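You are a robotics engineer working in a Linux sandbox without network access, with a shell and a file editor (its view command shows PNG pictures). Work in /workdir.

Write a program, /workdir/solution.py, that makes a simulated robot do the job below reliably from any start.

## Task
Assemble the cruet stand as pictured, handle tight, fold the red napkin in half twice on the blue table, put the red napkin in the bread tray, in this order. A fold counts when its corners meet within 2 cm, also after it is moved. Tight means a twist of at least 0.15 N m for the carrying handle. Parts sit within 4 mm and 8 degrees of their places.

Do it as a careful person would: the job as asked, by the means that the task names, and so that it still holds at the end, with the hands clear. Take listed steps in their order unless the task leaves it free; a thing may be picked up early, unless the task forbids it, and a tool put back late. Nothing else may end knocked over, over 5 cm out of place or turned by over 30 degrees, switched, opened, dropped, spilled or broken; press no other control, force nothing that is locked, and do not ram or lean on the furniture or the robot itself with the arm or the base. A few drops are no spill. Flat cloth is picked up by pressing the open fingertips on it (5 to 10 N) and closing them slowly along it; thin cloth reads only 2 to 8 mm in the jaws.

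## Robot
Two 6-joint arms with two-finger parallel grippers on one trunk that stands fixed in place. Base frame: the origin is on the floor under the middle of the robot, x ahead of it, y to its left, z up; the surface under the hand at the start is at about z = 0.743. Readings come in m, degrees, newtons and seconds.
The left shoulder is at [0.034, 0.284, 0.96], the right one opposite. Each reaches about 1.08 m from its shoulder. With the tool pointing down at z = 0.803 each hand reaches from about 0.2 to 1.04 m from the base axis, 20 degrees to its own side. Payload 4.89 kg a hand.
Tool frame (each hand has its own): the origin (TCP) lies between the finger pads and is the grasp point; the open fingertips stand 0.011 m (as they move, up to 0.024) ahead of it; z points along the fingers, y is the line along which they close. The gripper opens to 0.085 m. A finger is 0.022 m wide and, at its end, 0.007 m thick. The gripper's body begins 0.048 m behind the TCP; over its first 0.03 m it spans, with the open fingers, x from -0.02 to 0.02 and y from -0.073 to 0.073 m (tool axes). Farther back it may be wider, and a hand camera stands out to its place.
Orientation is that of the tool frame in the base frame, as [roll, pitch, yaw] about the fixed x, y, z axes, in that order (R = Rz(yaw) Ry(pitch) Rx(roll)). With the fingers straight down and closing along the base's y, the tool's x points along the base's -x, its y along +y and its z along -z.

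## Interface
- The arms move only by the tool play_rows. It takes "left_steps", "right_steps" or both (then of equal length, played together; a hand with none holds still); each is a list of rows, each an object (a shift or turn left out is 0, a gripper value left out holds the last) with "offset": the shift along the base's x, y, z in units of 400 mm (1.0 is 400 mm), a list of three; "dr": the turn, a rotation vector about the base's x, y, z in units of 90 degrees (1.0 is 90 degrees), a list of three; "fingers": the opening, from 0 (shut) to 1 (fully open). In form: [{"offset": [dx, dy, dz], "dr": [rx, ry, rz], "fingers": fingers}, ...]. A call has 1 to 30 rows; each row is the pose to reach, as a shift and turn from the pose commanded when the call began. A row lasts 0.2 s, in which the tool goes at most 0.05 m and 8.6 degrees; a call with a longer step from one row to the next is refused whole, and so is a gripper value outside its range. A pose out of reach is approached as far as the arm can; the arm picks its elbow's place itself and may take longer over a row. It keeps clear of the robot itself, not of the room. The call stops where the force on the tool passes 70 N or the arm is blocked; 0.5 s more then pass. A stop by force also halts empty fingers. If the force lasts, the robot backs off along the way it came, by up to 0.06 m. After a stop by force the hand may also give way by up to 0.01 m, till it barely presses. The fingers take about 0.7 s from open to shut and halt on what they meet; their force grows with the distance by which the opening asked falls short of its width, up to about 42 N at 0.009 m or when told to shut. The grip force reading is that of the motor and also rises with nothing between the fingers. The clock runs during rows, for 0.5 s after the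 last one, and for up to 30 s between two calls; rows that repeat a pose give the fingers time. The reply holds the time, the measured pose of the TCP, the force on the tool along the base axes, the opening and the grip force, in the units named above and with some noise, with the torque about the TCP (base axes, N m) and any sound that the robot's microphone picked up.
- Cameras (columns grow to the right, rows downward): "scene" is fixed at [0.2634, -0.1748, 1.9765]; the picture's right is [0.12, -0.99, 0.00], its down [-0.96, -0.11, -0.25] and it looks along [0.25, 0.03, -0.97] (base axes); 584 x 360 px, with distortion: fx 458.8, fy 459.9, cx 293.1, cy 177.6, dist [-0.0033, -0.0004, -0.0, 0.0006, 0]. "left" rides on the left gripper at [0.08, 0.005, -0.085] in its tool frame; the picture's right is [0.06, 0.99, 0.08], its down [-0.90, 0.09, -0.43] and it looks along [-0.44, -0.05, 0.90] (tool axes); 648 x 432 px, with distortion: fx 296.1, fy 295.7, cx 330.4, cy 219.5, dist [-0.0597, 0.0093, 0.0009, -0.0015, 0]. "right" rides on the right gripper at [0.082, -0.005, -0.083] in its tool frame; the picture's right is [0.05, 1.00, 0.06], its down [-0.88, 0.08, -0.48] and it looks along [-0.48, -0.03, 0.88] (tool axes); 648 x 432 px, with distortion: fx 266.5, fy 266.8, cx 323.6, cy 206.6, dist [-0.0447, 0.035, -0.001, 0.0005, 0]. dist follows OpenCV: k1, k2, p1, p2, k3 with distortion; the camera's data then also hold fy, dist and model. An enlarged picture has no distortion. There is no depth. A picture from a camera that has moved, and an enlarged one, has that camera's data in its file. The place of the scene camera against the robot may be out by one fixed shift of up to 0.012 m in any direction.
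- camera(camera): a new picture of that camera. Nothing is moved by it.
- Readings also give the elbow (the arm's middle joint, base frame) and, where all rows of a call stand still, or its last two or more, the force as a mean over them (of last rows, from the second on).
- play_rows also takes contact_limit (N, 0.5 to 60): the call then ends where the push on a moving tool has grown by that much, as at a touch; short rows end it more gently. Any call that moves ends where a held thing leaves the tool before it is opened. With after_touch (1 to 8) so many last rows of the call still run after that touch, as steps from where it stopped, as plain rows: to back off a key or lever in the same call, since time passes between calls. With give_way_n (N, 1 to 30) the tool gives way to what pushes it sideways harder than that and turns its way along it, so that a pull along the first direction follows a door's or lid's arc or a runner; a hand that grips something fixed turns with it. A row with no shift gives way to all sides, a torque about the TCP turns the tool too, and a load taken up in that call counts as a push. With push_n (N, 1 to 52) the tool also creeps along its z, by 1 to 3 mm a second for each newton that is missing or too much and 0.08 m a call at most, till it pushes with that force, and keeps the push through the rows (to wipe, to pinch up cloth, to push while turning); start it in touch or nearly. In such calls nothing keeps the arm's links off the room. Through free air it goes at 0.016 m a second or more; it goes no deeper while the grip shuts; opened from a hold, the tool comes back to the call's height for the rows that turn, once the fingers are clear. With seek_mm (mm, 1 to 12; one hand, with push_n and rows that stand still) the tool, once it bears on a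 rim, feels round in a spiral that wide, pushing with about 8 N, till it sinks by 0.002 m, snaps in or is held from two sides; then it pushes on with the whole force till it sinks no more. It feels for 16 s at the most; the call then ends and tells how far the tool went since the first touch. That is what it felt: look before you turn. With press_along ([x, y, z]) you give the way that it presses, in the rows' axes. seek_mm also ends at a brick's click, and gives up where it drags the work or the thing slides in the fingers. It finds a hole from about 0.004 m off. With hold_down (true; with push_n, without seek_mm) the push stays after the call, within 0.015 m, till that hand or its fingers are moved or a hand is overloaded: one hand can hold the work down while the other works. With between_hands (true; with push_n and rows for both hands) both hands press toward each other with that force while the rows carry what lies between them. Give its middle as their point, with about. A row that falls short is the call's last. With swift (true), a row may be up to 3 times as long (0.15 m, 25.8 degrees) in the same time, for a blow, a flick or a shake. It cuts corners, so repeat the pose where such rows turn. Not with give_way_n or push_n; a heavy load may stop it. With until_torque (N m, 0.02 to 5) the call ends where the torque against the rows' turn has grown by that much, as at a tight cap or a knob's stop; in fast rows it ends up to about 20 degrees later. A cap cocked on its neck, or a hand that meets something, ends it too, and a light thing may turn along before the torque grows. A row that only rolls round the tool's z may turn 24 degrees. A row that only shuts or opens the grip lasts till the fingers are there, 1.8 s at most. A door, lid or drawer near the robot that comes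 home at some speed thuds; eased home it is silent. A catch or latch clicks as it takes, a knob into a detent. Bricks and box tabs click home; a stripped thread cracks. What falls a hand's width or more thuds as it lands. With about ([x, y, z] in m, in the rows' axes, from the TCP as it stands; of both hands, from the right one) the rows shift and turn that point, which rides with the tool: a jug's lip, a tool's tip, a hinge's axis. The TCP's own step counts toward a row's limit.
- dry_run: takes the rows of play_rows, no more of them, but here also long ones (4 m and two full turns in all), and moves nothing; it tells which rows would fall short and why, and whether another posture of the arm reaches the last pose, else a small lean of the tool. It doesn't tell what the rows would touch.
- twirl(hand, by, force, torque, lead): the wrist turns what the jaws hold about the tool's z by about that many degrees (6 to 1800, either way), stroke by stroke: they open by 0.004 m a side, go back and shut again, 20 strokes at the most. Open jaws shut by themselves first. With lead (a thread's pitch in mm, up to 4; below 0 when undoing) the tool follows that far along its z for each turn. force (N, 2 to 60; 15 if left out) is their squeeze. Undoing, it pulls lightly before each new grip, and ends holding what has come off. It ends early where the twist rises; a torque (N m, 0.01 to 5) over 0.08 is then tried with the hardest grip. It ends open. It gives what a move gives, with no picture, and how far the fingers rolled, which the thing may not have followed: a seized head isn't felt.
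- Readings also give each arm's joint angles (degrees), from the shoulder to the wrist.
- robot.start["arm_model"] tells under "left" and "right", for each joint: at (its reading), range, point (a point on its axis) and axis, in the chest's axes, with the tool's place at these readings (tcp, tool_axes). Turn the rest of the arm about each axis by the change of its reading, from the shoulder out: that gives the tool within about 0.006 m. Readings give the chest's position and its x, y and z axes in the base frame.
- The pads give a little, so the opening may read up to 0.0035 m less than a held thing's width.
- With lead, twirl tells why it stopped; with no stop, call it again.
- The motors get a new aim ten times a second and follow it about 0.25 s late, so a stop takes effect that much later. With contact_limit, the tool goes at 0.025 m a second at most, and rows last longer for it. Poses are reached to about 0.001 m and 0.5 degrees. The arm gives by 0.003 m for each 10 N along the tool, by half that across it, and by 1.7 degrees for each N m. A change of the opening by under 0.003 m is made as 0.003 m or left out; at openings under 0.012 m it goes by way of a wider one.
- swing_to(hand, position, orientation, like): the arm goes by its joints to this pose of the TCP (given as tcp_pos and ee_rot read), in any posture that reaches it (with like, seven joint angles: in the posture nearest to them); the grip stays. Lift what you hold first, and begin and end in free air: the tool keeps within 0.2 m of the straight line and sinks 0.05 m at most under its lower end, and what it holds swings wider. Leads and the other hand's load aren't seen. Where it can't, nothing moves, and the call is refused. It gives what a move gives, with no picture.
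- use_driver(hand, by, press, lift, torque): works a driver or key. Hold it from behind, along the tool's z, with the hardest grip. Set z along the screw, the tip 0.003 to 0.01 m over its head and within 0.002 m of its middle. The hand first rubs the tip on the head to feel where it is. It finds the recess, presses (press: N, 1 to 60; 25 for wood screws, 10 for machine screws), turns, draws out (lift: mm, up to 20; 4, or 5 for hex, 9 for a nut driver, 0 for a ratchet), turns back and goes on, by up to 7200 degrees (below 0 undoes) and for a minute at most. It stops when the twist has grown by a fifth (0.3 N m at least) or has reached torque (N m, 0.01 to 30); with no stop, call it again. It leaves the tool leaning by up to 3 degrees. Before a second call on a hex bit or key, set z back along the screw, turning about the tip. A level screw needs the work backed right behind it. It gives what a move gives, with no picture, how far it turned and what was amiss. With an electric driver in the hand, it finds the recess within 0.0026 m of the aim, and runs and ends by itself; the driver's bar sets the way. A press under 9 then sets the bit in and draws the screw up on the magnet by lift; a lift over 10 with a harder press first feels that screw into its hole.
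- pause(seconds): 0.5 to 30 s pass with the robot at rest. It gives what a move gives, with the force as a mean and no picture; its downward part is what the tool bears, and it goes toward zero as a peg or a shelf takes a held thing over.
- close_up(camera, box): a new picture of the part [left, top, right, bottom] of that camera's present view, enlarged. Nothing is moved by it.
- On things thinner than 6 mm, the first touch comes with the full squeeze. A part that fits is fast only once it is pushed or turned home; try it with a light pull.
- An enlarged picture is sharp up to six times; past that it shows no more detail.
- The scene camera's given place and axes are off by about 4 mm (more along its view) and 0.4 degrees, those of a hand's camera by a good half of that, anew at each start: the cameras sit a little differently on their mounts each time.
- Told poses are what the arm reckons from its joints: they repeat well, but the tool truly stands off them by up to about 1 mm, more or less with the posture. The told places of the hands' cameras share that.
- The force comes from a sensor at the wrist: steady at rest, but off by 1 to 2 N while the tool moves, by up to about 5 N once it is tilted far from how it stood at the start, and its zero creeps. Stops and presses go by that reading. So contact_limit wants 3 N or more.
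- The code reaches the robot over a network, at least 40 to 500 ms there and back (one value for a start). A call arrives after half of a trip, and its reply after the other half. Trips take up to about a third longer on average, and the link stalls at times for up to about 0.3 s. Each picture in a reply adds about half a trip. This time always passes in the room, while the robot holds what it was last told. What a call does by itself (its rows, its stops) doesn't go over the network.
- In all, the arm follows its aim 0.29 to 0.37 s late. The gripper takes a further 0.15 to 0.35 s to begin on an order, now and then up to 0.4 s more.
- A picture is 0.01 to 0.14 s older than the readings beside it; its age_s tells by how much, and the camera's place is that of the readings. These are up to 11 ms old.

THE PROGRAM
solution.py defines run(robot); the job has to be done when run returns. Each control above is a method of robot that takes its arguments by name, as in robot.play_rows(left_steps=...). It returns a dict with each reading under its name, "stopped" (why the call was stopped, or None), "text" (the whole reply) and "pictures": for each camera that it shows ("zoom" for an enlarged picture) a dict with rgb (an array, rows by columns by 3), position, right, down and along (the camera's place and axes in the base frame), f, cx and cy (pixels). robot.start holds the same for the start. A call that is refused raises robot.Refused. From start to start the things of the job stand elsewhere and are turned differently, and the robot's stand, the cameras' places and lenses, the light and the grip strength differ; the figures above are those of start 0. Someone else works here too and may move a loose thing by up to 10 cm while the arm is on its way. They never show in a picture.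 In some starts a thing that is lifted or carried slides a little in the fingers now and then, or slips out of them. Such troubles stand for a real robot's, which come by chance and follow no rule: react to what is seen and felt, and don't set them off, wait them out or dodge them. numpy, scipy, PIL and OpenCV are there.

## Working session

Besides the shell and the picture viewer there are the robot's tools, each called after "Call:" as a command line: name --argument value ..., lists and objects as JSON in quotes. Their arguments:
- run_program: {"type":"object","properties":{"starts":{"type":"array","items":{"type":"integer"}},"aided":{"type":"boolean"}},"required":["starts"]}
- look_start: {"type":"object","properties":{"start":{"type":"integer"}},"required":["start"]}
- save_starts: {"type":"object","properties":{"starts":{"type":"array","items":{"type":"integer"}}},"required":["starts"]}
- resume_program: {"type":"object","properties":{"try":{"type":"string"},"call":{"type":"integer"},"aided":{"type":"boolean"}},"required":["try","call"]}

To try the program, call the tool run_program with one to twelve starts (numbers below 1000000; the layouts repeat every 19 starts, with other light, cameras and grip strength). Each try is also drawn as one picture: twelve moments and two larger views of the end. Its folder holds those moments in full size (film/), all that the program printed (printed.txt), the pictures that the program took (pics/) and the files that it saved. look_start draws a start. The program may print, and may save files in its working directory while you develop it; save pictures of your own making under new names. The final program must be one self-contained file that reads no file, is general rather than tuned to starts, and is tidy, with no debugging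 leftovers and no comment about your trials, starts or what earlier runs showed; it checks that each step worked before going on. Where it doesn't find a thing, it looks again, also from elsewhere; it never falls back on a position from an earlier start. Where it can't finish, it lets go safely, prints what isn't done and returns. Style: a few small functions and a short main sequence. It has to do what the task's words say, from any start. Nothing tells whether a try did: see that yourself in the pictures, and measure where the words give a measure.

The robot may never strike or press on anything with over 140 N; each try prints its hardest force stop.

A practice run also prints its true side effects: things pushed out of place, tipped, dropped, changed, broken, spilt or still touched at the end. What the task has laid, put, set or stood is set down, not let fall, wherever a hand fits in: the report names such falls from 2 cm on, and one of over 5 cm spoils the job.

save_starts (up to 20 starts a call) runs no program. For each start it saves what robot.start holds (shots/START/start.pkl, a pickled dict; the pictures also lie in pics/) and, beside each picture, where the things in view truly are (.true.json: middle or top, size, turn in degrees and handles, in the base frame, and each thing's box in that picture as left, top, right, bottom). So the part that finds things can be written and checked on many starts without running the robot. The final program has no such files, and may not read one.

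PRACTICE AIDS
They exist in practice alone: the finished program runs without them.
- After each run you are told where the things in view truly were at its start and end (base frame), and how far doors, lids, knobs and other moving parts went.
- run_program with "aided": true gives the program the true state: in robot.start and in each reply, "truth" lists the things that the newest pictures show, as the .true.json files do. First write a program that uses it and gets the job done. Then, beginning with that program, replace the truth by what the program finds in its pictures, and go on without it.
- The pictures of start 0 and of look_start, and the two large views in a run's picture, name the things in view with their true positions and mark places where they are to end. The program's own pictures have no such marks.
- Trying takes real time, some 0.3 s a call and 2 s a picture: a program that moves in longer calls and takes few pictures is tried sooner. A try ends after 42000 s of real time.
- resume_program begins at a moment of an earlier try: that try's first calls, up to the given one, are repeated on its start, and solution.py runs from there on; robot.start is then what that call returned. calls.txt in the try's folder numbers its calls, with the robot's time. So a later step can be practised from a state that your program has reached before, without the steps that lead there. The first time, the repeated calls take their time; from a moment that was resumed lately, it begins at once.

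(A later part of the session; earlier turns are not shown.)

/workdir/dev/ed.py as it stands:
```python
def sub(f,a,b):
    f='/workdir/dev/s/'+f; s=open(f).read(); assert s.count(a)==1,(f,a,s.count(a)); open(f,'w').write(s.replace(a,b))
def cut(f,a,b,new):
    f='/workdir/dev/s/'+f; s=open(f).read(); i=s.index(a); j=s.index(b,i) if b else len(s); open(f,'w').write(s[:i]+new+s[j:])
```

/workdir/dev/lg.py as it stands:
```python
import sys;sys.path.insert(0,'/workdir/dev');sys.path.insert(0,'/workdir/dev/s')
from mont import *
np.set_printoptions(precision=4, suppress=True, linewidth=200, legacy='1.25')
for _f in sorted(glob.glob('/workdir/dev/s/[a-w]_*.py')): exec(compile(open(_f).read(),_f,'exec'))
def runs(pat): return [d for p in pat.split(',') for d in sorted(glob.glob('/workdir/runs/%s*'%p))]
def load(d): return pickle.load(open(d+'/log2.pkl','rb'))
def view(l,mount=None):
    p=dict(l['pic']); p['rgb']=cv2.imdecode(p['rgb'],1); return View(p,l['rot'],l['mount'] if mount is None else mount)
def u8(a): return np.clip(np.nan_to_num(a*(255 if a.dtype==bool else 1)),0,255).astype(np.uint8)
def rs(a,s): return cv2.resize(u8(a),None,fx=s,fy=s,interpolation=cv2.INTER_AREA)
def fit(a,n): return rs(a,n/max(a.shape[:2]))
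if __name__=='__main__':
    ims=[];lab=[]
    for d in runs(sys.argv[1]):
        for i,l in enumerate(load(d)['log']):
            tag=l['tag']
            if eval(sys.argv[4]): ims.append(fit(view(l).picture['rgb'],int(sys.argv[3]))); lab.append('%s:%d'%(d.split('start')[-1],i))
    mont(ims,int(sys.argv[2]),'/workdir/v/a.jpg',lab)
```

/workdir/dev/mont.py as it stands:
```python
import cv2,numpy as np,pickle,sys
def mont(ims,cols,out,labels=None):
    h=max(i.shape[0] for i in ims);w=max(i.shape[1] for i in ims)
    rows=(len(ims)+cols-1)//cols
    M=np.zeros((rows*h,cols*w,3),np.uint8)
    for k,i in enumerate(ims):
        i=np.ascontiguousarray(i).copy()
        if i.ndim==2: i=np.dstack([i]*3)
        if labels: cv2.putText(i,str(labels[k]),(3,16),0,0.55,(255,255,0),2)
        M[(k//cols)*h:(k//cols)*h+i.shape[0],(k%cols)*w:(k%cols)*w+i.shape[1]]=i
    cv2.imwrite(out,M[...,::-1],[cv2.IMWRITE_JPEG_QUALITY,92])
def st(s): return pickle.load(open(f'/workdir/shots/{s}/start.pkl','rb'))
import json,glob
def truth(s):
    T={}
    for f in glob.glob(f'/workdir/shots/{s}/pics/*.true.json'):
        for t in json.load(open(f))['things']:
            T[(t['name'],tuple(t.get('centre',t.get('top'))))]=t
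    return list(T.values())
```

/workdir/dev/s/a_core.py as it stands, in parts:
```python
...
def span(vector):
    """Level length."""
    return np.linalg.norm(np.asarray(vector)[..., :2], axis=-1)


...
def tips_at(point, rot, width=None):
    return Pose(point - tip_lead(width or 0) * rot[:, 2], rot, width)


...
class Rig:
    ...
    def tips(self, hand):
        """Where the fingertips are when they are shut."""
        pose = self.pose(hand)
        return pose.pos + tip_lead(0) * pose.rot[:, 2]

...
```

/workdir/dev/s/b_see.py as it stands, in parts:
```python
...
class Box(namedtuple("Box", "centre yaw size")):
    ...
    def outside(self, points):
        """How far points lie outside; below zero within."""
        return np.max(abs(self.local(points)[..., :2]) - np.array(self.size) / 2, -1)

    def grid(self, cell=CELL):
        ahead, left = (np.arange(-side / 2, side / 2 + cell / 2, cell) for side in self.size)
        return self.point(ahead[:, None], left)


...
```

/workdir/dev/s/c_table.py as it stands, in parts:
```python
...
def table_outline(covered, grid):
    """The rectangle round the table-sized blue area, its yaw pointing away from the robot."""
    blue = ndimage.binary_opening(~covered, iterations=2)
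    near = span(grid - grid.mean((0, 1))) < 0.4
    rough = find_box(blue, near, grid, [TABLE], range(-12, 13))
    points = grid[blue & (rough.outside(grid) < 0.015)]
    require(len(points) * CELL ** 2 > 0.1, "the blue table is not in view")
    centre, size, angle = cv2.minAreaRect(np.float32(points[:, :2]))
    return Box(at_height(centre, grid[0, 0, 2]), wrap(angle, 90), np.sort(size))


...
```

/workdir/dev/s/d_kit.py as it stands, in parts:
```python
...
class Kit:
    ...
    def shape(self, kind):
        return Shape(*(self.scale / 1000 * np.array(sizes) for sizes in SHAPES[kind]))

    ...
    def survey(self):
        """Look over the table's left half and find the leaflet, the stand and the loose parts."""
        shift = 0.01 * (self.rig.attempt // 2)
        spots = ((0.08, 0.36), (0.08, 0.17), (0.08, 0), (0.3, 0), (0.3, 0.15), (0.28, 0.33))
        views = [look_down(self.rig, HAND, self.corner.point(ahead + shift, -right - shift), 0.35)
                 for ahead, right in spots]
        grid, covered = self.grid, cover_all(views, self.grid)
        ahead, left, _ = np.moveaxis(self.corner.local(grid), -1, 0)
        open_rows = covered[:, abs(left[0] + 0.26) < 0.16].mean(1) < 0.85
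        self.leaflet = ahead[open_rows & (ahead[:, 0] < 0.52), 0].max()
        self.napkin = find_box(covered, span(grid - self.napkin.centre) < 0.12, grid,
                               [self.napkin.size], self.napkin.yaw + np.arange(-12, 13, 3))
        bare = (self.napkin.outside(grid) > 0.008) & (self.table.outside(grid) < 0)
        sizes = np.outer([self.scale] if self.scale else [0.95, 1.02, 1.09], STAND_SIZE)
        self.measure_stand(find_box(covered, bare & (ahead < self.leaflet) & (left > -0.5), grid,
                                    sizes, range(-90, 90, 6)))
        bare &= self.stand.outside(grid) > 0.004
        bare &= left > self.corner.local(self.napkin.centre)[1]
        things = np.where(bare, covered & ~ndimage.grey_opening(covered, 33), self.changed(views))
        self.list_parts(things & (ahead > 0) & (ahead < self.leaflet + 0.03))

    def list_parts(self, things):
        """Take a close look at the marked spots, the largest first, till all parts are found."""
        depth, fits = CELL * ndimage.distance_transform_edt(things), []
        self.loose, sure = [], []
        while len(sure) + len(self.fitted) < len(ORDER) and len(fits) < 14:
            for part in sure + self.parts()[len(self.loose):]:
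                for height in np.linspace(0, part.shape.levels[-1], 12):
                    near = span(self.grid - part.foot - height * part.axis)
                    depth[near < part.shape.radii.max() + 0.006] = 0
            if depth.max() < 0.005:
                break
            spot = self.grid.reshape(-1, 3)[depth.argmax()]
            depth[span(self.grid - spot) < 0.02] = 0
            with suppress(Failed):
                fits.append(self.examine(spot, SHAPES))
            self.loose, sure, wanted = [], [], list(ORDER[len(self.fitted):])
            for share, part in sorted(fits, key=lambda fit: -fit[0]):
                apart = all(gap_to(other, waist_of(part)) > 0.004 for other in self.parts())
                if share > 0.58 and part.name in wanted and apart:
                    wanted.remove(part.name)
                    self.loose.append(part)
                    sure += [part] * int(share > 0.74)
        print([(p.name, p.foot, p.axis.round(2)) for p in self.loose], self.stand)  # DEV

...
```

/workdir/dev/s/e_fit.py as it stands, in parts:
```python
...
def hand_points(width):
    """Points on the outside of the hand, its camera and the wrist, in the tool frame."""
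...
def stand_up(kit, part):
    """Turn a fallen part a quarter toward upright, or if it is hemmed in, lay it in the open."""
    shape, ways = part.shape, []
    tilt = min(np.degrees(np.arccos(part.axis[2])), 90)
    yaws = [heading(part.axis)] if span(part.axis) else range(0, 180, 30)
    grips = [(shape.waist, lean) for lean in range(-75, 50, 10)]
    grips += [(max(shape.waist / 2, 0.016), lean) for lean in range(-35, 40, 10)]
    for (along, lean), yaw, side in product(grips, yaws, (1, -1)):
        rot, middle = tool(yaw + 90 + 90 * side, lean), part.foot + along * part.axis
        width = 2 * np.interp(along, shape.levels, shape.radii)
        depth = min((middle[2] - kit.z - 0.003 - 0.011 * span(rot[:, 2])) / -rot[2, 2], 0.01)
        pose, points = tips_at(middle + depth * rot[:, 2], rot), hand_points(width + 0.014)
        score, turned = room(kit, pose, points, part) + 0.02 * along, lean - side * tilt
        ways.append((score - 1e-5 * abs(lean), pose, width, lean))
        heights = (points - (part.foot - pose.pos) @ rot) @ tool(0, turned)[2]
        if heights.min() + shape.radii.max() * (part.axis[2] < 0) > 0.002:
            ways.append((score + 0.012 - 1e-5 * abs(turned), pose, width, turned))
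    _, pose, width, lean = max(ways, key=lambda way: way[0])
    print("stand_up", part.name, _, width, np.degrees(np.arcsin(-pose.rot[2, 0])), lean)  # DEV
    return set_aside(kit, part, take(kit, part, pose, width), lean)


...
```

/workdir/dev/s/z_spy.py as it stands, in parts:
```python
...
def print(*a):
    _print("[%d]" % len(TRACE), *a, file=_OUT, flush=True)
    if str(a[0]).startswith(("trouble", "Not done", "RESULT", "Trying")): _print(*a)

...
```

View /workdir/v/a.jpg

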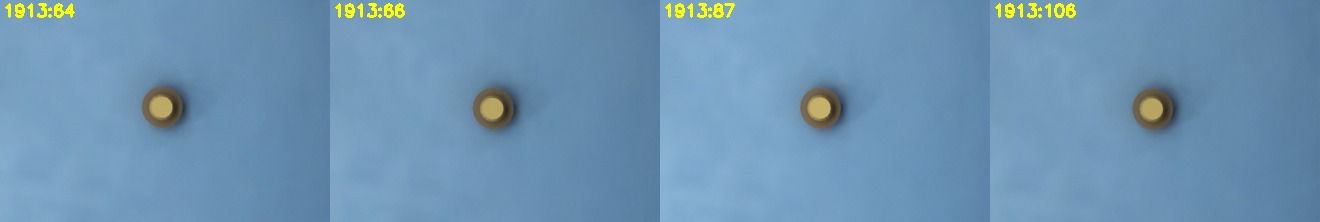

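```bash
cd /workdir/dev; cat > e1.py <<'E'
from ed import *
sub('e_fit.py','''        depth = min((middle[2] - kit.z - 0.003 - 0.011 * span(rot[:, 2])) / -rot[2, 2], 0.01)
        pose, points = tips_at(middle + depth * rot[:, 2], rot), hand_points(width + 0.014)
''','''        tips = middle + 0.008 * rot[:, 2]
        tips[2] = max(tips[2], kit.z + 0.003 + 0.011 * span(rot[:, 2]))
        pose, points = tips_at(tips, rot), hand_points(width + 0.014)
''')
sub('e_fit.py',"if heights.min() + shape.radii.max() * (part.axis[2] < 0) > 0.002:","if heights.min() + shape.width * (part.axis[2] < 0) > 0.002:")
sub('c_table.py',"rough.outside(grid) < 0.015","rough.outside(grid) < 0.008")
sub('d_kit.py',"self.list_parts(things & (ahead > 0) & (ahead < self.leaflet + 0.03))","self.list_parts(things & (ahead > 0) & (ahead < self.leaflet + 0.03), bare)")
sub('d_kit.py','''    def list_parts(self, things):
        """Take a close look at the marked spots, the largest first, till all parts are found."""''','''    def list_parts(self, things, bare):
        """Look closely at the marked spots, first on the bare table, till all parts are found."""''')
sub('d_kit.py',"spot = self.grid.reshape(-1, 3)[depth.argmax()]","spot = self.grid.reshape(-1, 3)[np.argmax(depth + bare * (depth >= 0.005))]")
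E
python e1.py; sed -n '120,156p' ../runs/054_start1914/calls.txt | cut -c1-260; cat ../runs/054_start1914/printed.txt | cut -c1-200 | head -20; ls ../runs/054_start1914/pics | grep png | tr '\n' ' '
```

```text
120 303.0 s camera
121 305.4 s play_rows
122 305.9 s camera
123 308.3 s play_rows
124 308.8 s camera
125 311.4 s play_rows
126 311.9 s camera
127 314.1 s play_rows
128 314.6 s camera
129 317.0 s play_rows
130 317.5 s camera
131 320.7 s play_rows
132 321.2 s close_up
133 323.6 s play_rows
134 324.1 s close_up
135 326.7 s play_rows
136 327.3 s close_up
137 329.5 s play_rows
138 330.0 s close_up
139 333.5 s play_rows
140 334.0 s close_up
141 336.5 s play_rows
142 337.0 s close_up
143 338.1 s close_up
144 350.4 s play_rows
145 351.0 s close_up
146 352.0 s close_up
147 362.1 s play_rows
148 362.6 s close_up
149 366.2 s play_rows
150 366.7 s close_up
151 367.8 s close_up
152 376.8 s play_rows
153 377.3 s close_up
154 378.3 s close_up
155 388.5 s play_rows
156 388.9 s close_up
Trying again: the oil cruet does not go home
Trying again: the oil cruet is not found
Trying again: the oil cruet is not found
Trying again: the oil cruet is not found
Trying again: the oil cruet is not found
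Not done: assembling the cruet stand, folding the napkin, laying it in the bread tray (the oil cruet is not in the fingers)
000_left.png 000_right.png 000_scene.png 001_left.png 002_right.png 004_left.png 005_right.png 008_left.png 009_right.png 017_right.png 020_right.png 023_right.png 026_right.png 031_left.png 034_left.png 037_left.png 040_left.png 044_left.png 046_left.png 049_left.png 051_left.png 054_left.png 056_left.png 059_zoom.png 061_zoom.png 064_zoom.png 066_zoom.png 069_zoom.png 071_zoom.png 074_zoom.png 076_zoom.png 079_zoom.png 126_zoom.png 128_zoom.png 131_zoom.png 152_left.png 154_left.png 156_left.png 158_left.png 161_left.png 163_left.png 165_zoom.png 167_zoom.png 169_zoom.png 171_zoom.png 174_zoom.png 176_zoom.png 177_zoom.png 179_zoom.png 180_zoom.png 183_zoom.png 185_zoom.png 186_zoom.png 189_zoom.png 190_zoom.png 192_zoom.png 193_zoom.png 196_zoom.png 197_zoom.png 199_zoom.png 200_zoom.png 203_zoom.png 204_zoom.png 206_zoom.png 207_zoom.png 210_zoom.png 212_left.png 214_left.png 216_left.png 218_left.png 220_left.png 222_left.png 225_zoom.png 227_zoom.png 229_zoom.png 231_zoom.png 233_zoom.png 235_zoom.png 236_zoom.png 239_zoom.png 241_zoom.png 242_zoom.png 244_zoom.png 245_zoom.png 248_zoom.png 249_zoom.png 251_zoom.png 252_zoom.png 254_zoom.png 255_zoom.png 258_zoom.png 259_zoom.png 261_zoom.png 262_zoom.png 264_zoom.png 267_left.png 269_left.png 271_left.png 273_left.png 275_left.png 277_left.png 279_zoom.png 281_zoom.png 283_zoom.png 285_zoom.png 288_zoom.png 290_zoom.png 291_zoom.png 293_zoom.png 295_zoom.png 296_zoom.png 298_zoom.png 299_zoom.png 302_zoom.png 303_zoom.png 305_zoom.png 306_zoom.png 308_zoom.png 309_zoom.png 311_zoom.png 313_zoom.png 315_zoom.png 316_zoom.png 318_zoom.png 320_left.png 322_left.png 324_left.png 326_left.png 328_left.png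 331_left.png 333_zoom.png 335_zoom.png 337_zoom.png 339_zoom.png 341_zoom.png 343_zoom.png 344_zoom.png 346_zoom.png 348_zoom.png 349_zoom.png 352_zoom.png 353_zoom.png 355_zoom.png 356_zoom.png 358_zoom.png 359_zoom.png 361_zoom.png 363_zoom.png 365_zoom.png 366_zoom.png 368_zoom.png 369_zoom.png 371_zoom.png 373_left.png 375_left.png 378_left.png 380_left.png 382_left.png 384_left.png 386_zoom.png 388_zoom.png 390_zoom.png 392_zoom.png 394_zoom.png 396_zoom.png 398_zoom.png 399_zoom.png 402_zoom.png 403_zoom.png 405_zoom.png 406_zoom.png 408_zoom.png 409_zoom.png 411_zoom.png 412_zoom.png 414_zoom.png 415_zoom.png 418_zoom.png 419_zoom.png 421_zoom.png 422_zoom.png 424_zoom.png 425_zoom.png 427_zoom.png 429_zoom.png 430_zoom.png 
```

```bash
cd /workdir/dev; sed -n '48,119p' ../runs/054_start1914/calls.txt | tr '\n' ';' | sed 's/play_rows/pr/g'; cat > t25.py <<'E'
from lg import *
d='/workdir/runs/054_start1914/pics/'
n=['061_zoom','064_zoom','126_zoom','128_zoom','131_zoom','152_left','154_left','165_zoom']
mont([fit(cv2.imread(d+k+'.png')[...,::-1],380) for k in n],4,'/workdir/v/a.jpg',n)
E
python t25.py; grep -n "" ../runs/055_start1914/out.txt | cut -c1-200 | sed -n '1,32p'
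```

```text
48 100.0 s pr;49 100.5 s close_up;50 103.1 s pr;51 103.7 s close_up;52 106.6 s pr;53 107.1 s close_up;54 110.4 s pr;55 110.9 s close_up;56 114.4 s pr;57 114.9 s close_up;58 118.1 s pr;59 118.7 s close_up;60 120.5 s pr;61 121.1 s close_up;62 123.8 s pr;63 125.2 s pr;64 128.3 s pr;65 130.5 s pr;66 133.8 s pr;67 135.4 s pr;68 137.4 s pr;69 139.4 s pr;70 142.1 s pr;71 146.4 s pr;72 148.7 s pr;73 155.8 s pr;74 157.2 s pr;75 160.8 s pr;76 162.9 s pr;77 170.1 s pr;78 172.3 s pr;79 179.6 s pr;80 180.9 s pr;81 184.2 s pr;82 186.4 s pr;83 193.6 s pr;84 195.8 s pr;85 203.0 s pr;86 204.3 s pr;87 207.7 s pr;88 209.9 s pr;89 214.8 s pr;90 216.6 s pr;91 222.6 s pr;92 224.8 s pr;93 226.5 s pr;94 228.9 s pr;95 230.9 s pr;96 232.2 s pr;97 237.4 s pr;98 237.9 s close_up;99 239.5 s pr;100 240.1 s close_up;101 242.9 s pr;102 243.4 s close_up;103 245.5 s pr;104 247.0 s pr;105 250.2 s pr;106 252.6 s pr;107 257.7 s pr;108 259.6 s pr;109 261.8 s pr;110 263.4 s pr;111 281.1 s pr;112 283.4 s pr;113 284.8 s pr;114 290.1 s pr;115 294.6 s pr;116 296.8 s pr;117 299.1 s pr;118 300.7 s pr;119 302.5 s pr;1:[47] examine [0.576  0.33   0.7342] vinegar cruet [90, 40, 33, 37]
2:[49] examine [0.452  0.228  0.7342] oil cruet [90, 48, 31, 17]
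3:[51] examine [0.472  0.374  0.7342] paprika pot [-10, -10, 100, 25]
4:[53] examine [0.528  0.176  0.7342] salt pot [-10, -10, 100, 12]
5:[55] examine [0.57   0.168  0.7342] cork [-10, -10, -10, 90]
6:[57] examine [0.446  0.428  0.7342] cork [-10, -10, -10, 90]
7:[59] examine [0.708  0.364  0.7342] handle [-10, 90, -10, 17]
8:[59] [('paprika pot', array([0.472 , 0.3747, 0.7342]), array([0., 0., 1.])), ('salt pot', array([0.5267, 0.1752, 0.7342]), array([0., 0., 1.])), ('vinegar cruet', array([0.5759, 0.3298, 0.7342]), ar
9:[61] examine [0.723  0.3633 0.7342] handle [90]
10:[61] ('handle', 0, 0, 0, array([-0.0033]), 0.015)
11:[65] carry 0.12675957460289144
12:[69] short [ 0.0003 -0.0006 -0.0001] [-1.0, -1.1, 0.9]
13:[70] pushed [ 0.0003 -0.0006 -0.0001] [-2.8, -1.7, 4.7] 
14:[71] stroke 149.51680829921776 [0.02, 0.19, 0.0] None
15:[77] stroke 290.2634333234597 [0.0, 0.21, 0.02] None
16:[83] stroke 290.16191349693133 [0.02, 0.17, 0.02] None
17:[89] stroke 165.63661522865448 [-0.01, -0.05, -0.08] stopped in row 19 (left hand): the torque grew by the amount asked; the commanded pose is now the measured one
18:[93] stroke 6.805240698618604 [0.0, 0.03, -0.1] stopped in row 4 (left hand): the torque grew by the amount asked; the commanded pose is now the measured one
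19:[100] seated handle handle 0.8791666666666667 [ 0.0001 -0.0002  0.    ]
20:[102] examine [0.4521 0.2291 0.7342] oil cruet [90]
21:[102] ('oil cruet', 0, 0, 0, array([0.015]), -0.0034085368572156823)
22:[106] carry 0.16515128788618882
23:[110] short [-0.0003  0.0005  0.0006] [0.9, 0.2, 1.9]
24:[111] pushed [0.0002 0.0004 0.0003] [0.2, 0.3, 6.6] 
25:[118] seated oil cruet oil cruet 0.9 [-0.0001  0.0008  0.    ]
26:[120] examine [0.5759 0.3298 0.7342] vinegar cruet [90]
27:[120] ('vinegar cruet', 0, -10, -10, array([0.015]), -0.0004658627185208427)
28:[124] carry 0.16515128788618882
29:[128] short [-0.0003  0.      0.0001] [1.0, -1.6, 2.4]
30:[129] pushed [-0.0002  0.     -0.    ] [0.7, -1.2, 4.7] 
31:[136] seated vinegar cruet vinegar cruet 0.9 [0.0001 0.0009 0.    ]
32:[138] examine [0.5267 0.1752 0.7342] salt pot [100]
```

View /workdir/v/a.jpg

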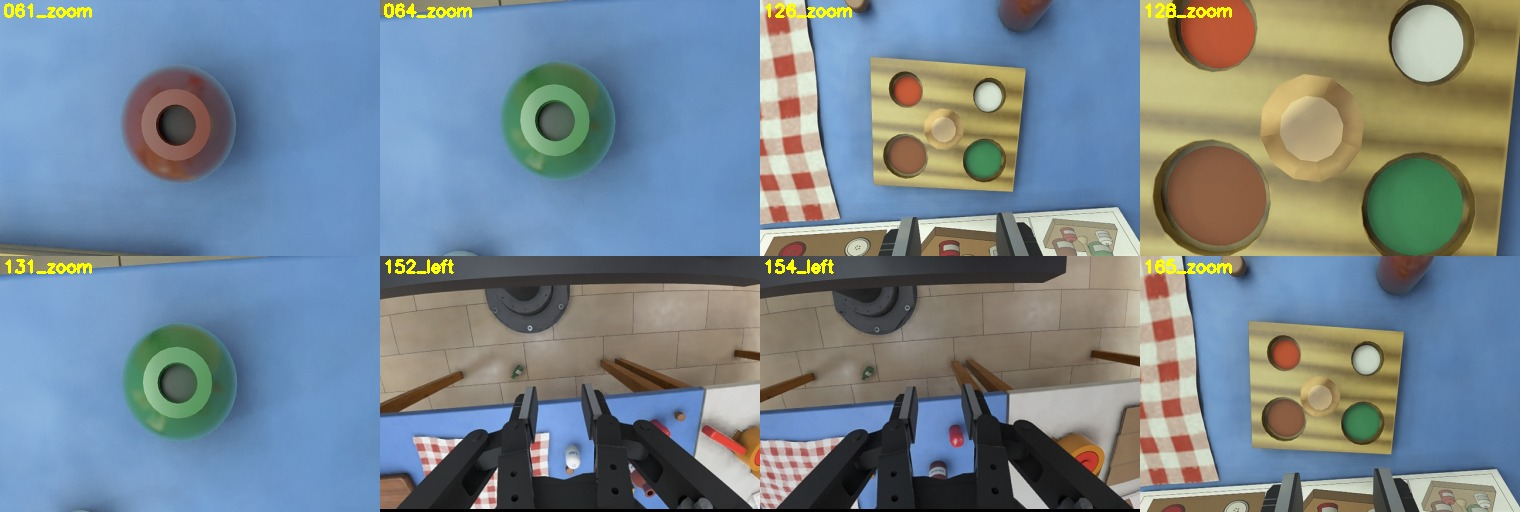

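```bash
cd /workdir; cat > solution.py <<'E'
def run(robot):
    s = robot.start
    print({k: s[k] for k in s if k.startswith("left_") or k == "stopped"})
    for c in ("scene", "left"):
        r = robot.camera(camera=c)
        for t in r["truth"]:
            if "oil" in t["name"] or "stand" in t["name"] or "handle" in t["name"]:
                print({k: v for k, v in t.items() if k in ("name", "centre", "tilt", "foot_top_z", "yaw")})
E
```

```text
(no output)
```

Call:
resume_program --try "054_start1914" --call 110 --aided true

```text
start 1914: the program ran to its end; ended at 265 s after 2 calls; force stops 0; side effects: cruet oil is still touched; picture: runs/056_start1914/film.png
truly, at the start (base frame, m): cruet stand middle [0.693, 0.246, 0.749], turned -97.0 degrees; oil cruet middle [0.452, 0.228, 0.777], turned -63.0 degrees; vinegar cruet middle [0.575, 0.329, 0.777], turned -81.0 degrees; salt pot middle [0.526, 0.174, 0.756], turned -92.0 degrees; paprika pot middle [0.471, 0.374, 0.756], turned 50.0 degrees; cork stopper middle [0.569, 0.167, 0.742], turned -152.0 degrees; cork stopper middle [0.446, 0.427, 0.742], turned 109.0 degrees; carrying handle middle [0.722, 0.362, 0.793], turned -68.0 degrees; red napkin middle [0.633, -0.048, 0.731], its own corners [[0.47, 0.123, 0.731], [0.465, -0.2, 0.731], [0.788, -0.212, 0.731], [0.793, 0.111, 0.731]], 100% lying open; blue table top [0.713, -0.01, 0.731], turned -88.0 degrees; bread tray inside top [0.696, -0.346, 0.735], turned -82.0 degrees; red tape gun middle [0.546, 0.634, 0.76], turned 59.0 degrees; bread tray middle [0.696, -0.346, 0.743], turned -82.0 degrees; address book middle [0.887, 0.663, 0.736], turned 142.0 degrees; cruet leaflet middle [0.899, 0.236, 0.869], turned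 -89.0 degrees
truly, at the end (base frame, m): cruet stand middle [0.693, 0.247, 0.749], turned -96.0 degrees; oil cruet middle [0.727, 0.284, 0.802], turned -62.0 degrees; vinegar cruet middle [0.575, 0.329, 0.777], turned -81.0 degrees; salt pot middle [0.526, 0.174, 0.756], turned -92.0 degrees; paprika pot middle [0.471, 0.374, 0.756], turned 50.0 degrees; cork stopper middle [0.569, 0.167, 0.742], turned -152.0 degrees; cork stopper middle [0.446, 0.427, 0.742], turned 109.0 degrees; carrying handle middle [0.693, 0.247, 0.818], turned 126.0 degrees; red napkin middle [0.633, -0.048, 0.731], its own corners [[0.47, 0.123, 0.731], [0.465, -0.2, 0.731], [0.788, -0.212, 0.731], [0.793, 0.111, 0.731]], 100% lying open; blue table top [0.713, -0.01, 0.731], turned -88.0 degrees; bread tray inside top [0.696, -0.346, 0.735], turned -82.0 degrees; cruet leaflet middle [0.899, 0.236, 0.869], turned -89.0 degrees; bread tray middle [0.696, -0.346, 0.743], turned -82.0 degrees; red tape gun middle [0.546, 0.634, 0.76], turned 59.0 degrees; address book middle [0.887, 0.663, 0.736], turned 142.0 degrees
truly, parts that move: brown carton right bottom flap turns from 90 (shut) to 0 (open) degrees: -0 at the start, -0 to -0 on the way, -0 at the end; brown carton right wall turns from 90 (shut) to 0 (open) degrees: 2 at the start, 2 to 2 on the way, 2 at the end
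{'stopped': "stopped in row 3 (left hand): the force on the tool changed by as much as was asked; the commanded pose now lies on the row's line, as far along as the tool got", 'left_tcp_pos': [0.728, 0.2874, 0.8626], 'left_ee_rot': [179.9, 0.1, 179.8], 'left_contact_force': [0.2, 0.0, 0.5], 'left_moment': [0.04, 0.01, -0.01], 'left_gripper_width': 0.0224, 'left_finger_force': 40.3, 'left_joint angles': [-0.1, 33.7, 0.0, 88.5, 122.3, 90.1, -0.3], 'left_elbow': [0.2962, 0.413, 1.3131]}
{'name': 'cruet stand', 'centre': [0.693, 0.247, 0.749], 'yaw': -96.0, 'tilt': 0, 'foot_top_z': [0.731, 0.768]}
{'name': 'oil cruet', 'centre': [0.727, 0.284, 0.802], 'yaw': -62.0, 'tilt': 4, 'foot_top_z': [0.753, 0.851]}
{'name': 'carrying handle', 'centre': [0.693, 0.247, 0.818], 'yaw': 126.0, 'tilt': 0, 'foot_top_z': [0.756, 0.881]}
{'name': 'cruet stand', 'centre': [0.693, 0.247, 0.749], 'yaw': -96.0, 'tilt': 0, 'foot_top_z': [0.731, 0.768]}
{'name': 'oil cruet', 'centre': [0.727, 0.284, 0.802], 'yaw': -62.0, 'tilt': 4, 'foot_top_z': [0.753, 0.851]}
{'name': 'carrying handle', 'centre': [0.693, 0.247, 0.818], 'yaw': 126.0, 'tilt': 0, 'foot_top_z': [0.756, 0.881]}
```

```bash
cd /workdir/dev; cat cl.py; for d in ../runs/051* ../runs/052* ../runs/053* ../runs/055_start1901; do echo $d; grep -h "RESULT\|present\|laid\| far " $d/out.txt | cut -c1-150; done
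```

```text
"""cloth summary of runs"""
import sys,glob,re,json,numpy as np
for p in sys.argv[1].split(','):
  for d in sorted(glob.glob('/workdir/runs/%s*'%p)):
    T=open(d+'/out.txt').read().split('\n'); o=[d.split('start')[-1]]
    for l in T:
        m=re.match(r'\[\d+\] (present|scooped|t scooped|RESULT f2|RESULT tray|down) (\S+) max (\d+)( tip (\S+))?',l)
        if m:
            C=np.array(json.loads(m[2])); tip=np.array(json.loads(m[5])) if m[5] else 0; j=lambda a:str(np.round(a).astype(int).tolist()).replace(' ','')
            if m[1]=='present': o+=['P'+j(C[0,[0,2]])]
            elif m[1]=='scooped': o+=['flap'+j(np.linalg.norm((C-tip)[:2,[0,2]],axis=1))]
            elif m[1]=='t scooped': o+=['flap'+j(np.linalg.norm(C-tip,axis=1))]
            elif m[1]=='down': o+=['d'+m[3]]
            else: o+=[m[1][7:].upper()+'='+m[3],j((C-C[2])[[0,1,3],:2])]+([j(C[2,:2])] if 'tray' in m[1] else [])
        m=re.match(r'\[\d+\] scoop ',l)
        if m: o+=['w'+'/'.join(str(round(float(x)*1e4)) for x in re.findall(r'\((0\.\d+),',l))]
        if 'Trying' in l or 'Not done' in l: o+=['!!'+l]
    print(*o)
../runs/051_start119
[51] present [[-26,-153,-7],[-19,-157,-3],[303,-147,2],[296,-142,1]] max 329 tip [140,-38,155]
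[62] present [[-20,-153,-26],[-21,-153,-21],[287,-160,1],[285,-148,1]] max 309 tip [147,-28,155]
[69] present [[-17,-157,-3],[-14,-156,4],[302,-155,1],[300,-144,1]] max 319 tip [135,-31,155]
[80] present [[-20,-157,-2],[-21,-155,-1],[301,-157,1],[300,-145,1]] max 322 tip [147,-29,155]
[91] present [[-18,-153,-3],[-18,-152,-2],[301,-157,1],[300,-145,1]] max 319 tip [147,-30,154]
[102] present [[-20,-151,0],[-22,-150,0],[297,-154,1],[296,-142,1]] max 319 tip [147,-29,154]
[108] far [ 0.3015 -0.1543  0.    ]
[109] laid [[263,-147,26],[263,-141,32],[305,-151,1],[300,-139,1]] max 53 tip [263,-139,14]
[116] RESULT f2 [[282,-150,3],[292,-146,3],[305,-151,1],[300,-140,1]] max 23
[123] present [[-27,-53,-7],[-24,-63,-4],[-29,-76,-10],[-19,-72,-5]] max 23 tip [48,53,155]
[132] present [[-27,-63,-20],[-25,-73,-15],[-25,-81,-20],[-22,-81,-17]] max 19 tip [48,53,154]
[139] present [[-24,-61,-6],[-21,-71,-3],[-22,-79,-8],[-18,-80,-6]] max 20 tip [43,42,155]
[148] present [[-25,-71,-21],[-22,-80,-15],[-23,-89,-20],[-21,-90,-17]] max 20 tip [49,53,155]
[155] present [[-24,-69,-6],[-18,-78,-2],[-21,-87,-8],[-18,-88,-7]] max 20 tip [39,36,155]
[164] present [[-28,-71,-19],[-22,-77,-11],[-27,-93,-20],[-24,-95,-20]] max 25 tip [48,52,154]
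[171] present [[-23,-72,-2],[-14,-77,2],[-23,-93,-5],[-21,-96,-4]] max 24 tip [38,27,155]
../runs/051_start18
[51] present [[-25,-89,-12],[-19,-90,-7],[302,-83,0],[296,-78,-1]] max 327 tip [140,23,160]
[62] present [[-24,-85,-7],[-20,-86,-4],[301,-83,0],[295,-79,-1]] max 325 tip [147,34,159]
[73] present [[-23,-85,-5],[-21,-86,-3],[301,-83,0],[295,-79,-1]] max 324 tip [145,34,160]
[84] present [[-15,-80,-23],[-22,-84,-12],[293,-87,0],[284,-84,-1]] max 315 tip [146,34,159]
[91] present [[-13,-80,-17],[-17,-85,-4],[299,-86,0],[290,-83,-1]] max 316 tip [138,32,160]
[102] present [[-16,-84,-14],[-20,-84,-4],[299,-86,0],[290,-83,-1]] max 319 tip [143,31,160]
[108] far [ 0.303 -0.087  0.   ]
[109] laid [[264,-77,37],[265,-74,36],[303,-86,0],[294,-83,-1]] max 55 tip [264,-73,15]
[116] RESULT f2 [[289,-82,10],[293,-80,2],[303,-86,0],[294,-83,-1]] max 18
[123] present [[-29,-36,-1],[-24,-40,-6],[-27,-49,-15],[-25,-40,-14]] max 19 tip [47,73,159]
[132] present [[-23,-41,-29],[-21,-47,-24],[-16,-51,-25],[-17,-49,-29]] max 13 tip [48,74,160]
[139] present [[-26,-40,-17],[-21,-47,-12],[-18,-51,-15],[-21,-48,-17]] max 14 tip [42,67,161]
[148] present [[-25,-42,-22],[-23,-50,-19],[-19,-54,-19],[-20,-52,-21]] max 14 tip [48,73,159]
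[155] present [[-26,-38,-19],[-24,-46,-17],[-20,-51,-17],[-21,-48,-19]] max 14 tip [41,64,159]
[162] present [[-24,-38,-9],[-21,-47,-8],[-18,-51,-9],[-19,-48,-10]] max 14 tip [48,65,160]
[171] present [[-22,-39,-20],[-21,-48,-16],[-21,-54,-18],[-21,-55,-20]] max 16 tip [48,73,160]
[178] present [[-22,-37,-12],[-20,-47,-9],[-19,-53,-12],[-20,-54,-14]] max 17 tip [41,61,160]
[187] present [[-23,-37,-11],[-20,-47,-9],[-19,-52,-10],[-20,-54,-12]] max 17 tip [48,72,159]
../runs/051_start64
[53] present [[-27,-147,-8],[-21,-147,-5],[301,-143,1],[295,-139,0]] max 328 tip [138,-28,152]
[64] present [[-24,-144,-23],[-25,-143,-15],[291,-151,1],[287,-145,0]] max 317 tip [145,-16,152]
[71] present [[-22,-149,-2],[-18,-148,0],[302,-147,1],[297,-141,0]] max 324 tip [137,-20,151]
[82] present [[-23,-148,-4],[-21,-145,-2],[301,-144,1],[296,-139,0]] max 324 tip [146,-18,151]
[93] present [[-26,-147,-14],[-24,-143,-12],[294,-150,1],[291,-142,0]] max 320 tip [144,-19,152]
[104] present [[-24,-149,-10],[-26,-143,-11],[293,-154,0],[292,-142,1]] max 319 tip [139,-21,152]
[111] present [[-14,-155,-1],[-18,-148,-1],[302,-151,0],[302,-139,1]] max 320 tip [138,-22,152]
[117] far [ 0.3077 -0.1504  0.    ]
[118] laid [[270,-153,28],[269,-143,33],[311,-150,0],[310,-136,1]] max 54 tip [269,-136,14]
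[125] RESULT f2 [[292,-153,2],[300,-145,3],[311,-149,0],[309,-136,1]] max 24
[132] present [[-32,-53,-11],[-25,-60,-7],[-28,-72,-13],[-17,-70,-6]] max 24 tip [46,59,152]
[141] present [[-29,-60,-34],[-26,-67,-24],[-24,-77,-29],[-21,-78,-20]] max 25 tip [45,59,151]
[148] present [[-26,-66,-5],[-19,-72,-1],[-19,-81,-8],[-11,-84,-3]] max 24 tip [36,49,151]
[157] present [[-30,-73,-12],[-22,-77,-6],[-24,-86,-10],[-19,-90,-6]] max 22 tip [46,59,152]
[166] present [[-28,-79,-30],[-25,-82,-22],[-28,-96,-26],[-24,-94,-20]] max 19 tip [46,59,151]
[173] present [[-27,-78,-7],[-21,-82,-3],[-24,-96,-9],[-18,-96,-6]] max 20 tip [34,30,152]
[182] present [[-30,-81,-8],[-22,-84,-4],[-24,-96,-9],[-17,-99,-6]] max 23 tip [46,59,152]
../runs/051_start9
[52] present [[-24,-256,-12],[-19,-261,-4],[303,-254,1],[295,-250,0]] max 328 tip [135,-143,159]
[63] present [[-24,-253,-8],[-19,-257,-4],[302,-254,1],[294,-250,0]] max 327 tip [145,-134,158]
[74] present [[-25,-252,-10],[-21,-256,-7],[299,-258,1],[293,-250,0]] max 325 tip [145,-132,157]
[85] present [[-19,-251,-20],[-20,-253,-19],[292,-264,0],[290,-252,0]] max 313 tip [141,-132,157]
[92] present [[-17,-256,-5],[-17,-258,-3],[294,-263,0],[292,-251,0]] max 311 tip [137,-135,158]
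[103] present [[-12,-257,0],[-3,-247,8],[295,-263,0],[293,-251,0]] max 307 tip [139,-134,158]
[111] present [[-14,-258,-1],[-2,-247,9],[295,-263,0],[293,-251,0]] max 309 tip [138,-135,178]
[118] present [[-5,-253,9],[5,-246,10],[295,-263,0],[293,-251,0]] max 300 tip [138,-134,198]
[128] present [[4,-254,10],[13,-246,9],[295,-263,0],[293,-251,0]] max 291 tip [139,-135,218]
../runs/052_start119
[51] present [[-25,-153,-7],[-21,-155,-4],[301,-148,2],[296,-141,1]] max 326 tip [139,-36,155]
[57] far [ 0.3073 -0.1472  0.    ]
[58] laid [[267,-144,30],[267,-142,29],[301,-148,2],[297,-141,1]] max 44 tip [268,-134,14]
[65] RESULT f2 [[290,-147,4],[291,-144,3],[301,-147,2],[296,-141,1]] max 11
[72] present [[-28,-61,-7],[-25,-61,-7],[-28,-72,-10],[-23,-67,-8]] max 12 tip [47,58,155]
[91] RESULT tray [[74,66,-11],[71,63,-12],[76,72,-13],[74,64,-14]] max 10
../runs/052_start18
[52] present [[-26,-108,-12],[-21,-113,-6],[301,-109,0],[295,-99,-1]] max 327 tip [140,-1,160]
[58] far [ 0.3046 -0.1096  0.    ]
[59] laid [[266,-98,32],[266,-101,30],[302,-107,0],[297,-98,-1]] max 49 tip [266,-95,13]
[66] RESULT f2 [[296,-102,2],[297,-103,1],[302,-107,0],[297,-98,-1]] max 10
[73] present [[-25,-45,-7],[-25,-46,-9],[-28,-51,-13],[-20,-46,-9]] max 10 tip [49,73,160]
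[92] RESULT tray [[68,66,-13],[68,67,-14],[65,67,-15],[65,64,-16]] max 5
../runs/052_start61
[52] present [[-25,-166,-6],[-19,-168,-2],[304,-160,1],[298,-155,0]] max 329 tip [140,-46,154]
[58] far [ 0.3068 -0.1612  0.    ]
[59] laid [[268,-155,35],[268,-155,33],[306,-160,1],[300,-155,0]] max 51 tip [268,-147,14]
[66] RESULT f2 [[302,-157,3],[302,-155,2],[306,-160,1],[300,-155,0]] max 9
[73] present [[-25,-78,-5],[-24,-78,-5],[-27,-82,-9],[-23,-76,-7]] max 8 tip [49,49,154]
[92] RESULT tray [[69,73,-12],[70,71,-13],[73,73,-14],[74,67,-15]] max 8
../runs/052_start64
[53] present [[-28,-148,-8],[-20,-148,-4],[302,-142,1],[295,-141,0]] max 330 tip [138,-27,152]
[59] far [ 0.3074 -0.1421  0.    ]
[60] laid [[268,-140,34],[269,-139,31],[305,-141,1],[298,-140,0]] max 50 tip [269,-127,14]
[67] RESULT f2 [[300,-141,3],[301,-139,2],[305,-141,1],[298,-140,0]] max 7
[74] present [[-28,-62,-8],[-26,-62,-8],[-27,-67,-10],[-26,-59,-11]] max 7 tip [47,65,152]
[93] RESULT tray [[71,74,-12],[68,74,-13],[67,77,-15],[70,64,-15]] max 13
../runs/052_start9
[52] present [[-24,-257,-11],[-18,-261,-4],[304,-254,1],[295,-250,0]] max 329 tip [136,-143,158]
[58] far [ 0.3105 -0.2547  0.    ]
[59] laid [[271,-245,32],[271,-247,29],[308,-253,0],[299,-249,0]] max 50 tip [271,-240,14]
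[66] RESULT f2 [[301,-249,3],[303,-248,2],[308,-253,0],[299,-249,0]] max 10
[73] present [[-24,-169,-7],[-24,-171,-8],[-27,-177,-13],[-23,-168,-11]] max 10 tip [46,-48,158]
[92] RESULT tray [[67,72,-13],[70,70,-14],[70,72,-15],[73,67,-15]] max 8
../runs/053_start39
[97] RESULT dropped at call 97
../runs/053_start42
[97] RESULT dropped at call 97
../runs/053_start45
[90] RESULT dropped at call 90
../runs/055_start1901
[238] present [[-27,-140,0],[-20,-141,1],[303,-132,2],[296,-129,1]] max 330 tip [141,-20,153]
[244] far [ 0.3059 -0.1327  0.    ]
[245] laid [[269,-129,38],[270,-127,35],[296,-136,2],[289,-133,1]] max 46 tip [269,-120,15]
[252] RESULT f2 [[293,-138,3],[296,-132,4],[296,-136,2],[289,-133,1]] max 8
[259] present [[-32,-45,-1],[-23,-49,1],[-27,-49,-2],[-25,-42,-3]] max 9 tip [54,79,153]
[278] RESULT tray [[73,74,-12],[66,75,-12],[70,77,-13],[69,65,-14]] max 13
```

```bash
cd /workdir/dev; ls ../runs/054_start1901; for d in ../runs/052* ../runs/055_start1901; do echo $d; grep -h "t scooped\|hung\|down\|way\|RESULT tray\| scoop " $d/out.txt | tail -6 | cut -c1-150; done; python lg.py 052,055_start1901 4 400 "'lies_in_tray' in tag or tag.endswith('draw_down')"
```

```text
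calls.txt
film
film.png
pics
printed.txt
solution.py
../runs/052_start119
[76] scoop [(0.0027, [-0.6, -0.6, 0.0])]
[76] t scooped [[-23,-47,42],[-19,-48,40],[-18,-54,44],[-14,-49,35]] max 12 tip [-7,-35,19]
[83] hung [[178,-346,300],[177,-347,299],[175,-349,307],[173,-351,296]] max 11 tip [171,-357,274]
[83] way 1 -124.43636692793224
[86] down [[62,51,24],[60,50,20],[61,56,25],[58,50,17]] max 10 tip [48,39,0]
[91] RESULT tray [[74,66,-11],[71,63,-12],[76,72,-13],[74,64,-14]] max 10
../runs/052_start18
[77] scoop [(0.0027, [2.0, 2.4, 0.6])]
[77] t scooped [[-18,-29,41],[-17,-30,41],[-14,-30,37],[-10,-29,33]] max 11 tip [-7,-16,19]
[84] hung [[217,-343,305],[216,-343,306],[214,-344,304],[211,-345,299]] max 9 tip [210,-347,280]
[84] way 1 -146.35562561694098
[87] down [[58,53,22],[58,54,21],[56,55,19],[55,50,14]] max 9 tip [49,40,0]
[92] RESULT tray [[68,66,-13],[68,67,-14],[65,67,-15],[65,64,-16]] max 5
../runs/052_start61
[77] scoop [(0.0032, [2.7, 0.2, 3.4])]
[77] t scooped [[-17,-65,46],[-15,-65,43],[-17,-65,44],[-13,-61,36]] max 11 tip [-7,-46,19]
[84] hung [[252,-388,306],[250,-388,304],[252,-386,305],[251,-386,297]] max 9 tip [245,-392,274]
[84] way 1 -143.80701641395225
[87] down [[58,59,26],[59,57,23],[61,57,24],[60,52,17]] max 11 tip [49,40,0]
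[92] RESULT tray [[69,73,-12],[70,71,-13],[73,73,-14],[74,67,-15]] max 8
../runs/052_start64
[78] scoop [(0.0028, [-0.2, 1.4, 2.5])]
[78] t scooped [[-21,-48,49],[-18,-48,46],[-18,-50,47],[-16,-41,36]] max 16 tip [-7,-28,19]
[85] hung [[301,-340,309],[300,-342,307],[299,-342,309],[299,-342,295]] max 14 tip [297,-349,272]
[85] way 1 -112.86656589805321
[88] down [[62,59,31],[59,59,28],[60,60,28],[60,49,18]] max 16 tip [49,40,0]
[93] RESULT tray [[71,74,-12],[68,74,-13],[67,77,-15],[70,64,-15]] max 13
../runs/052_start9
[77] scoop [(0.0027, [0.0, -0.9, -1.3])]
[77] t scooped [[-17,-158,44],[-17,-158,43],[-15,-159,42],[-14,-155,37]] max 8 tip [-6,-140,19]
[84] hung [[283,-409,308],[283,-408,307],[282,-410,308],[282,-408,301]] max 7 tip [279,-414,278]
[84] way 1 -131.82568949563736
[87] down [[58,59,24],[61,55,22],[59,57,22],[60,53,17]] max 9 tip [49,40,0]
[92] RESULT tray [[67,72,-13],[70,70,-14],[70,72,-15],[73,67,-15]] max 8
../runs/055_start1901
[263] scoop [(0.0027, [0.0, 0.0, -0.9])]
[263] t scooped [[-22,-34,50],[-14,-37,46],[-17,-37,46],[-15,-28,36]] max 17 tip [-7,-15,19]
[270] hung [[229,-351,310],[222,-355,309],[224,-353,309],[226,-352,296]] max 14 tip [220,-358,274]
[270] way 1 -145.57884198670968
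[273] down [[62,60,31],[57,62,28],[60,60,28],[60,50,18]] max 17 tip [49,39,1]
[278] RESULT tray [[73,74,-12],[66,75,-12],[70,77,-13],[69,65,-14]] max 13
```

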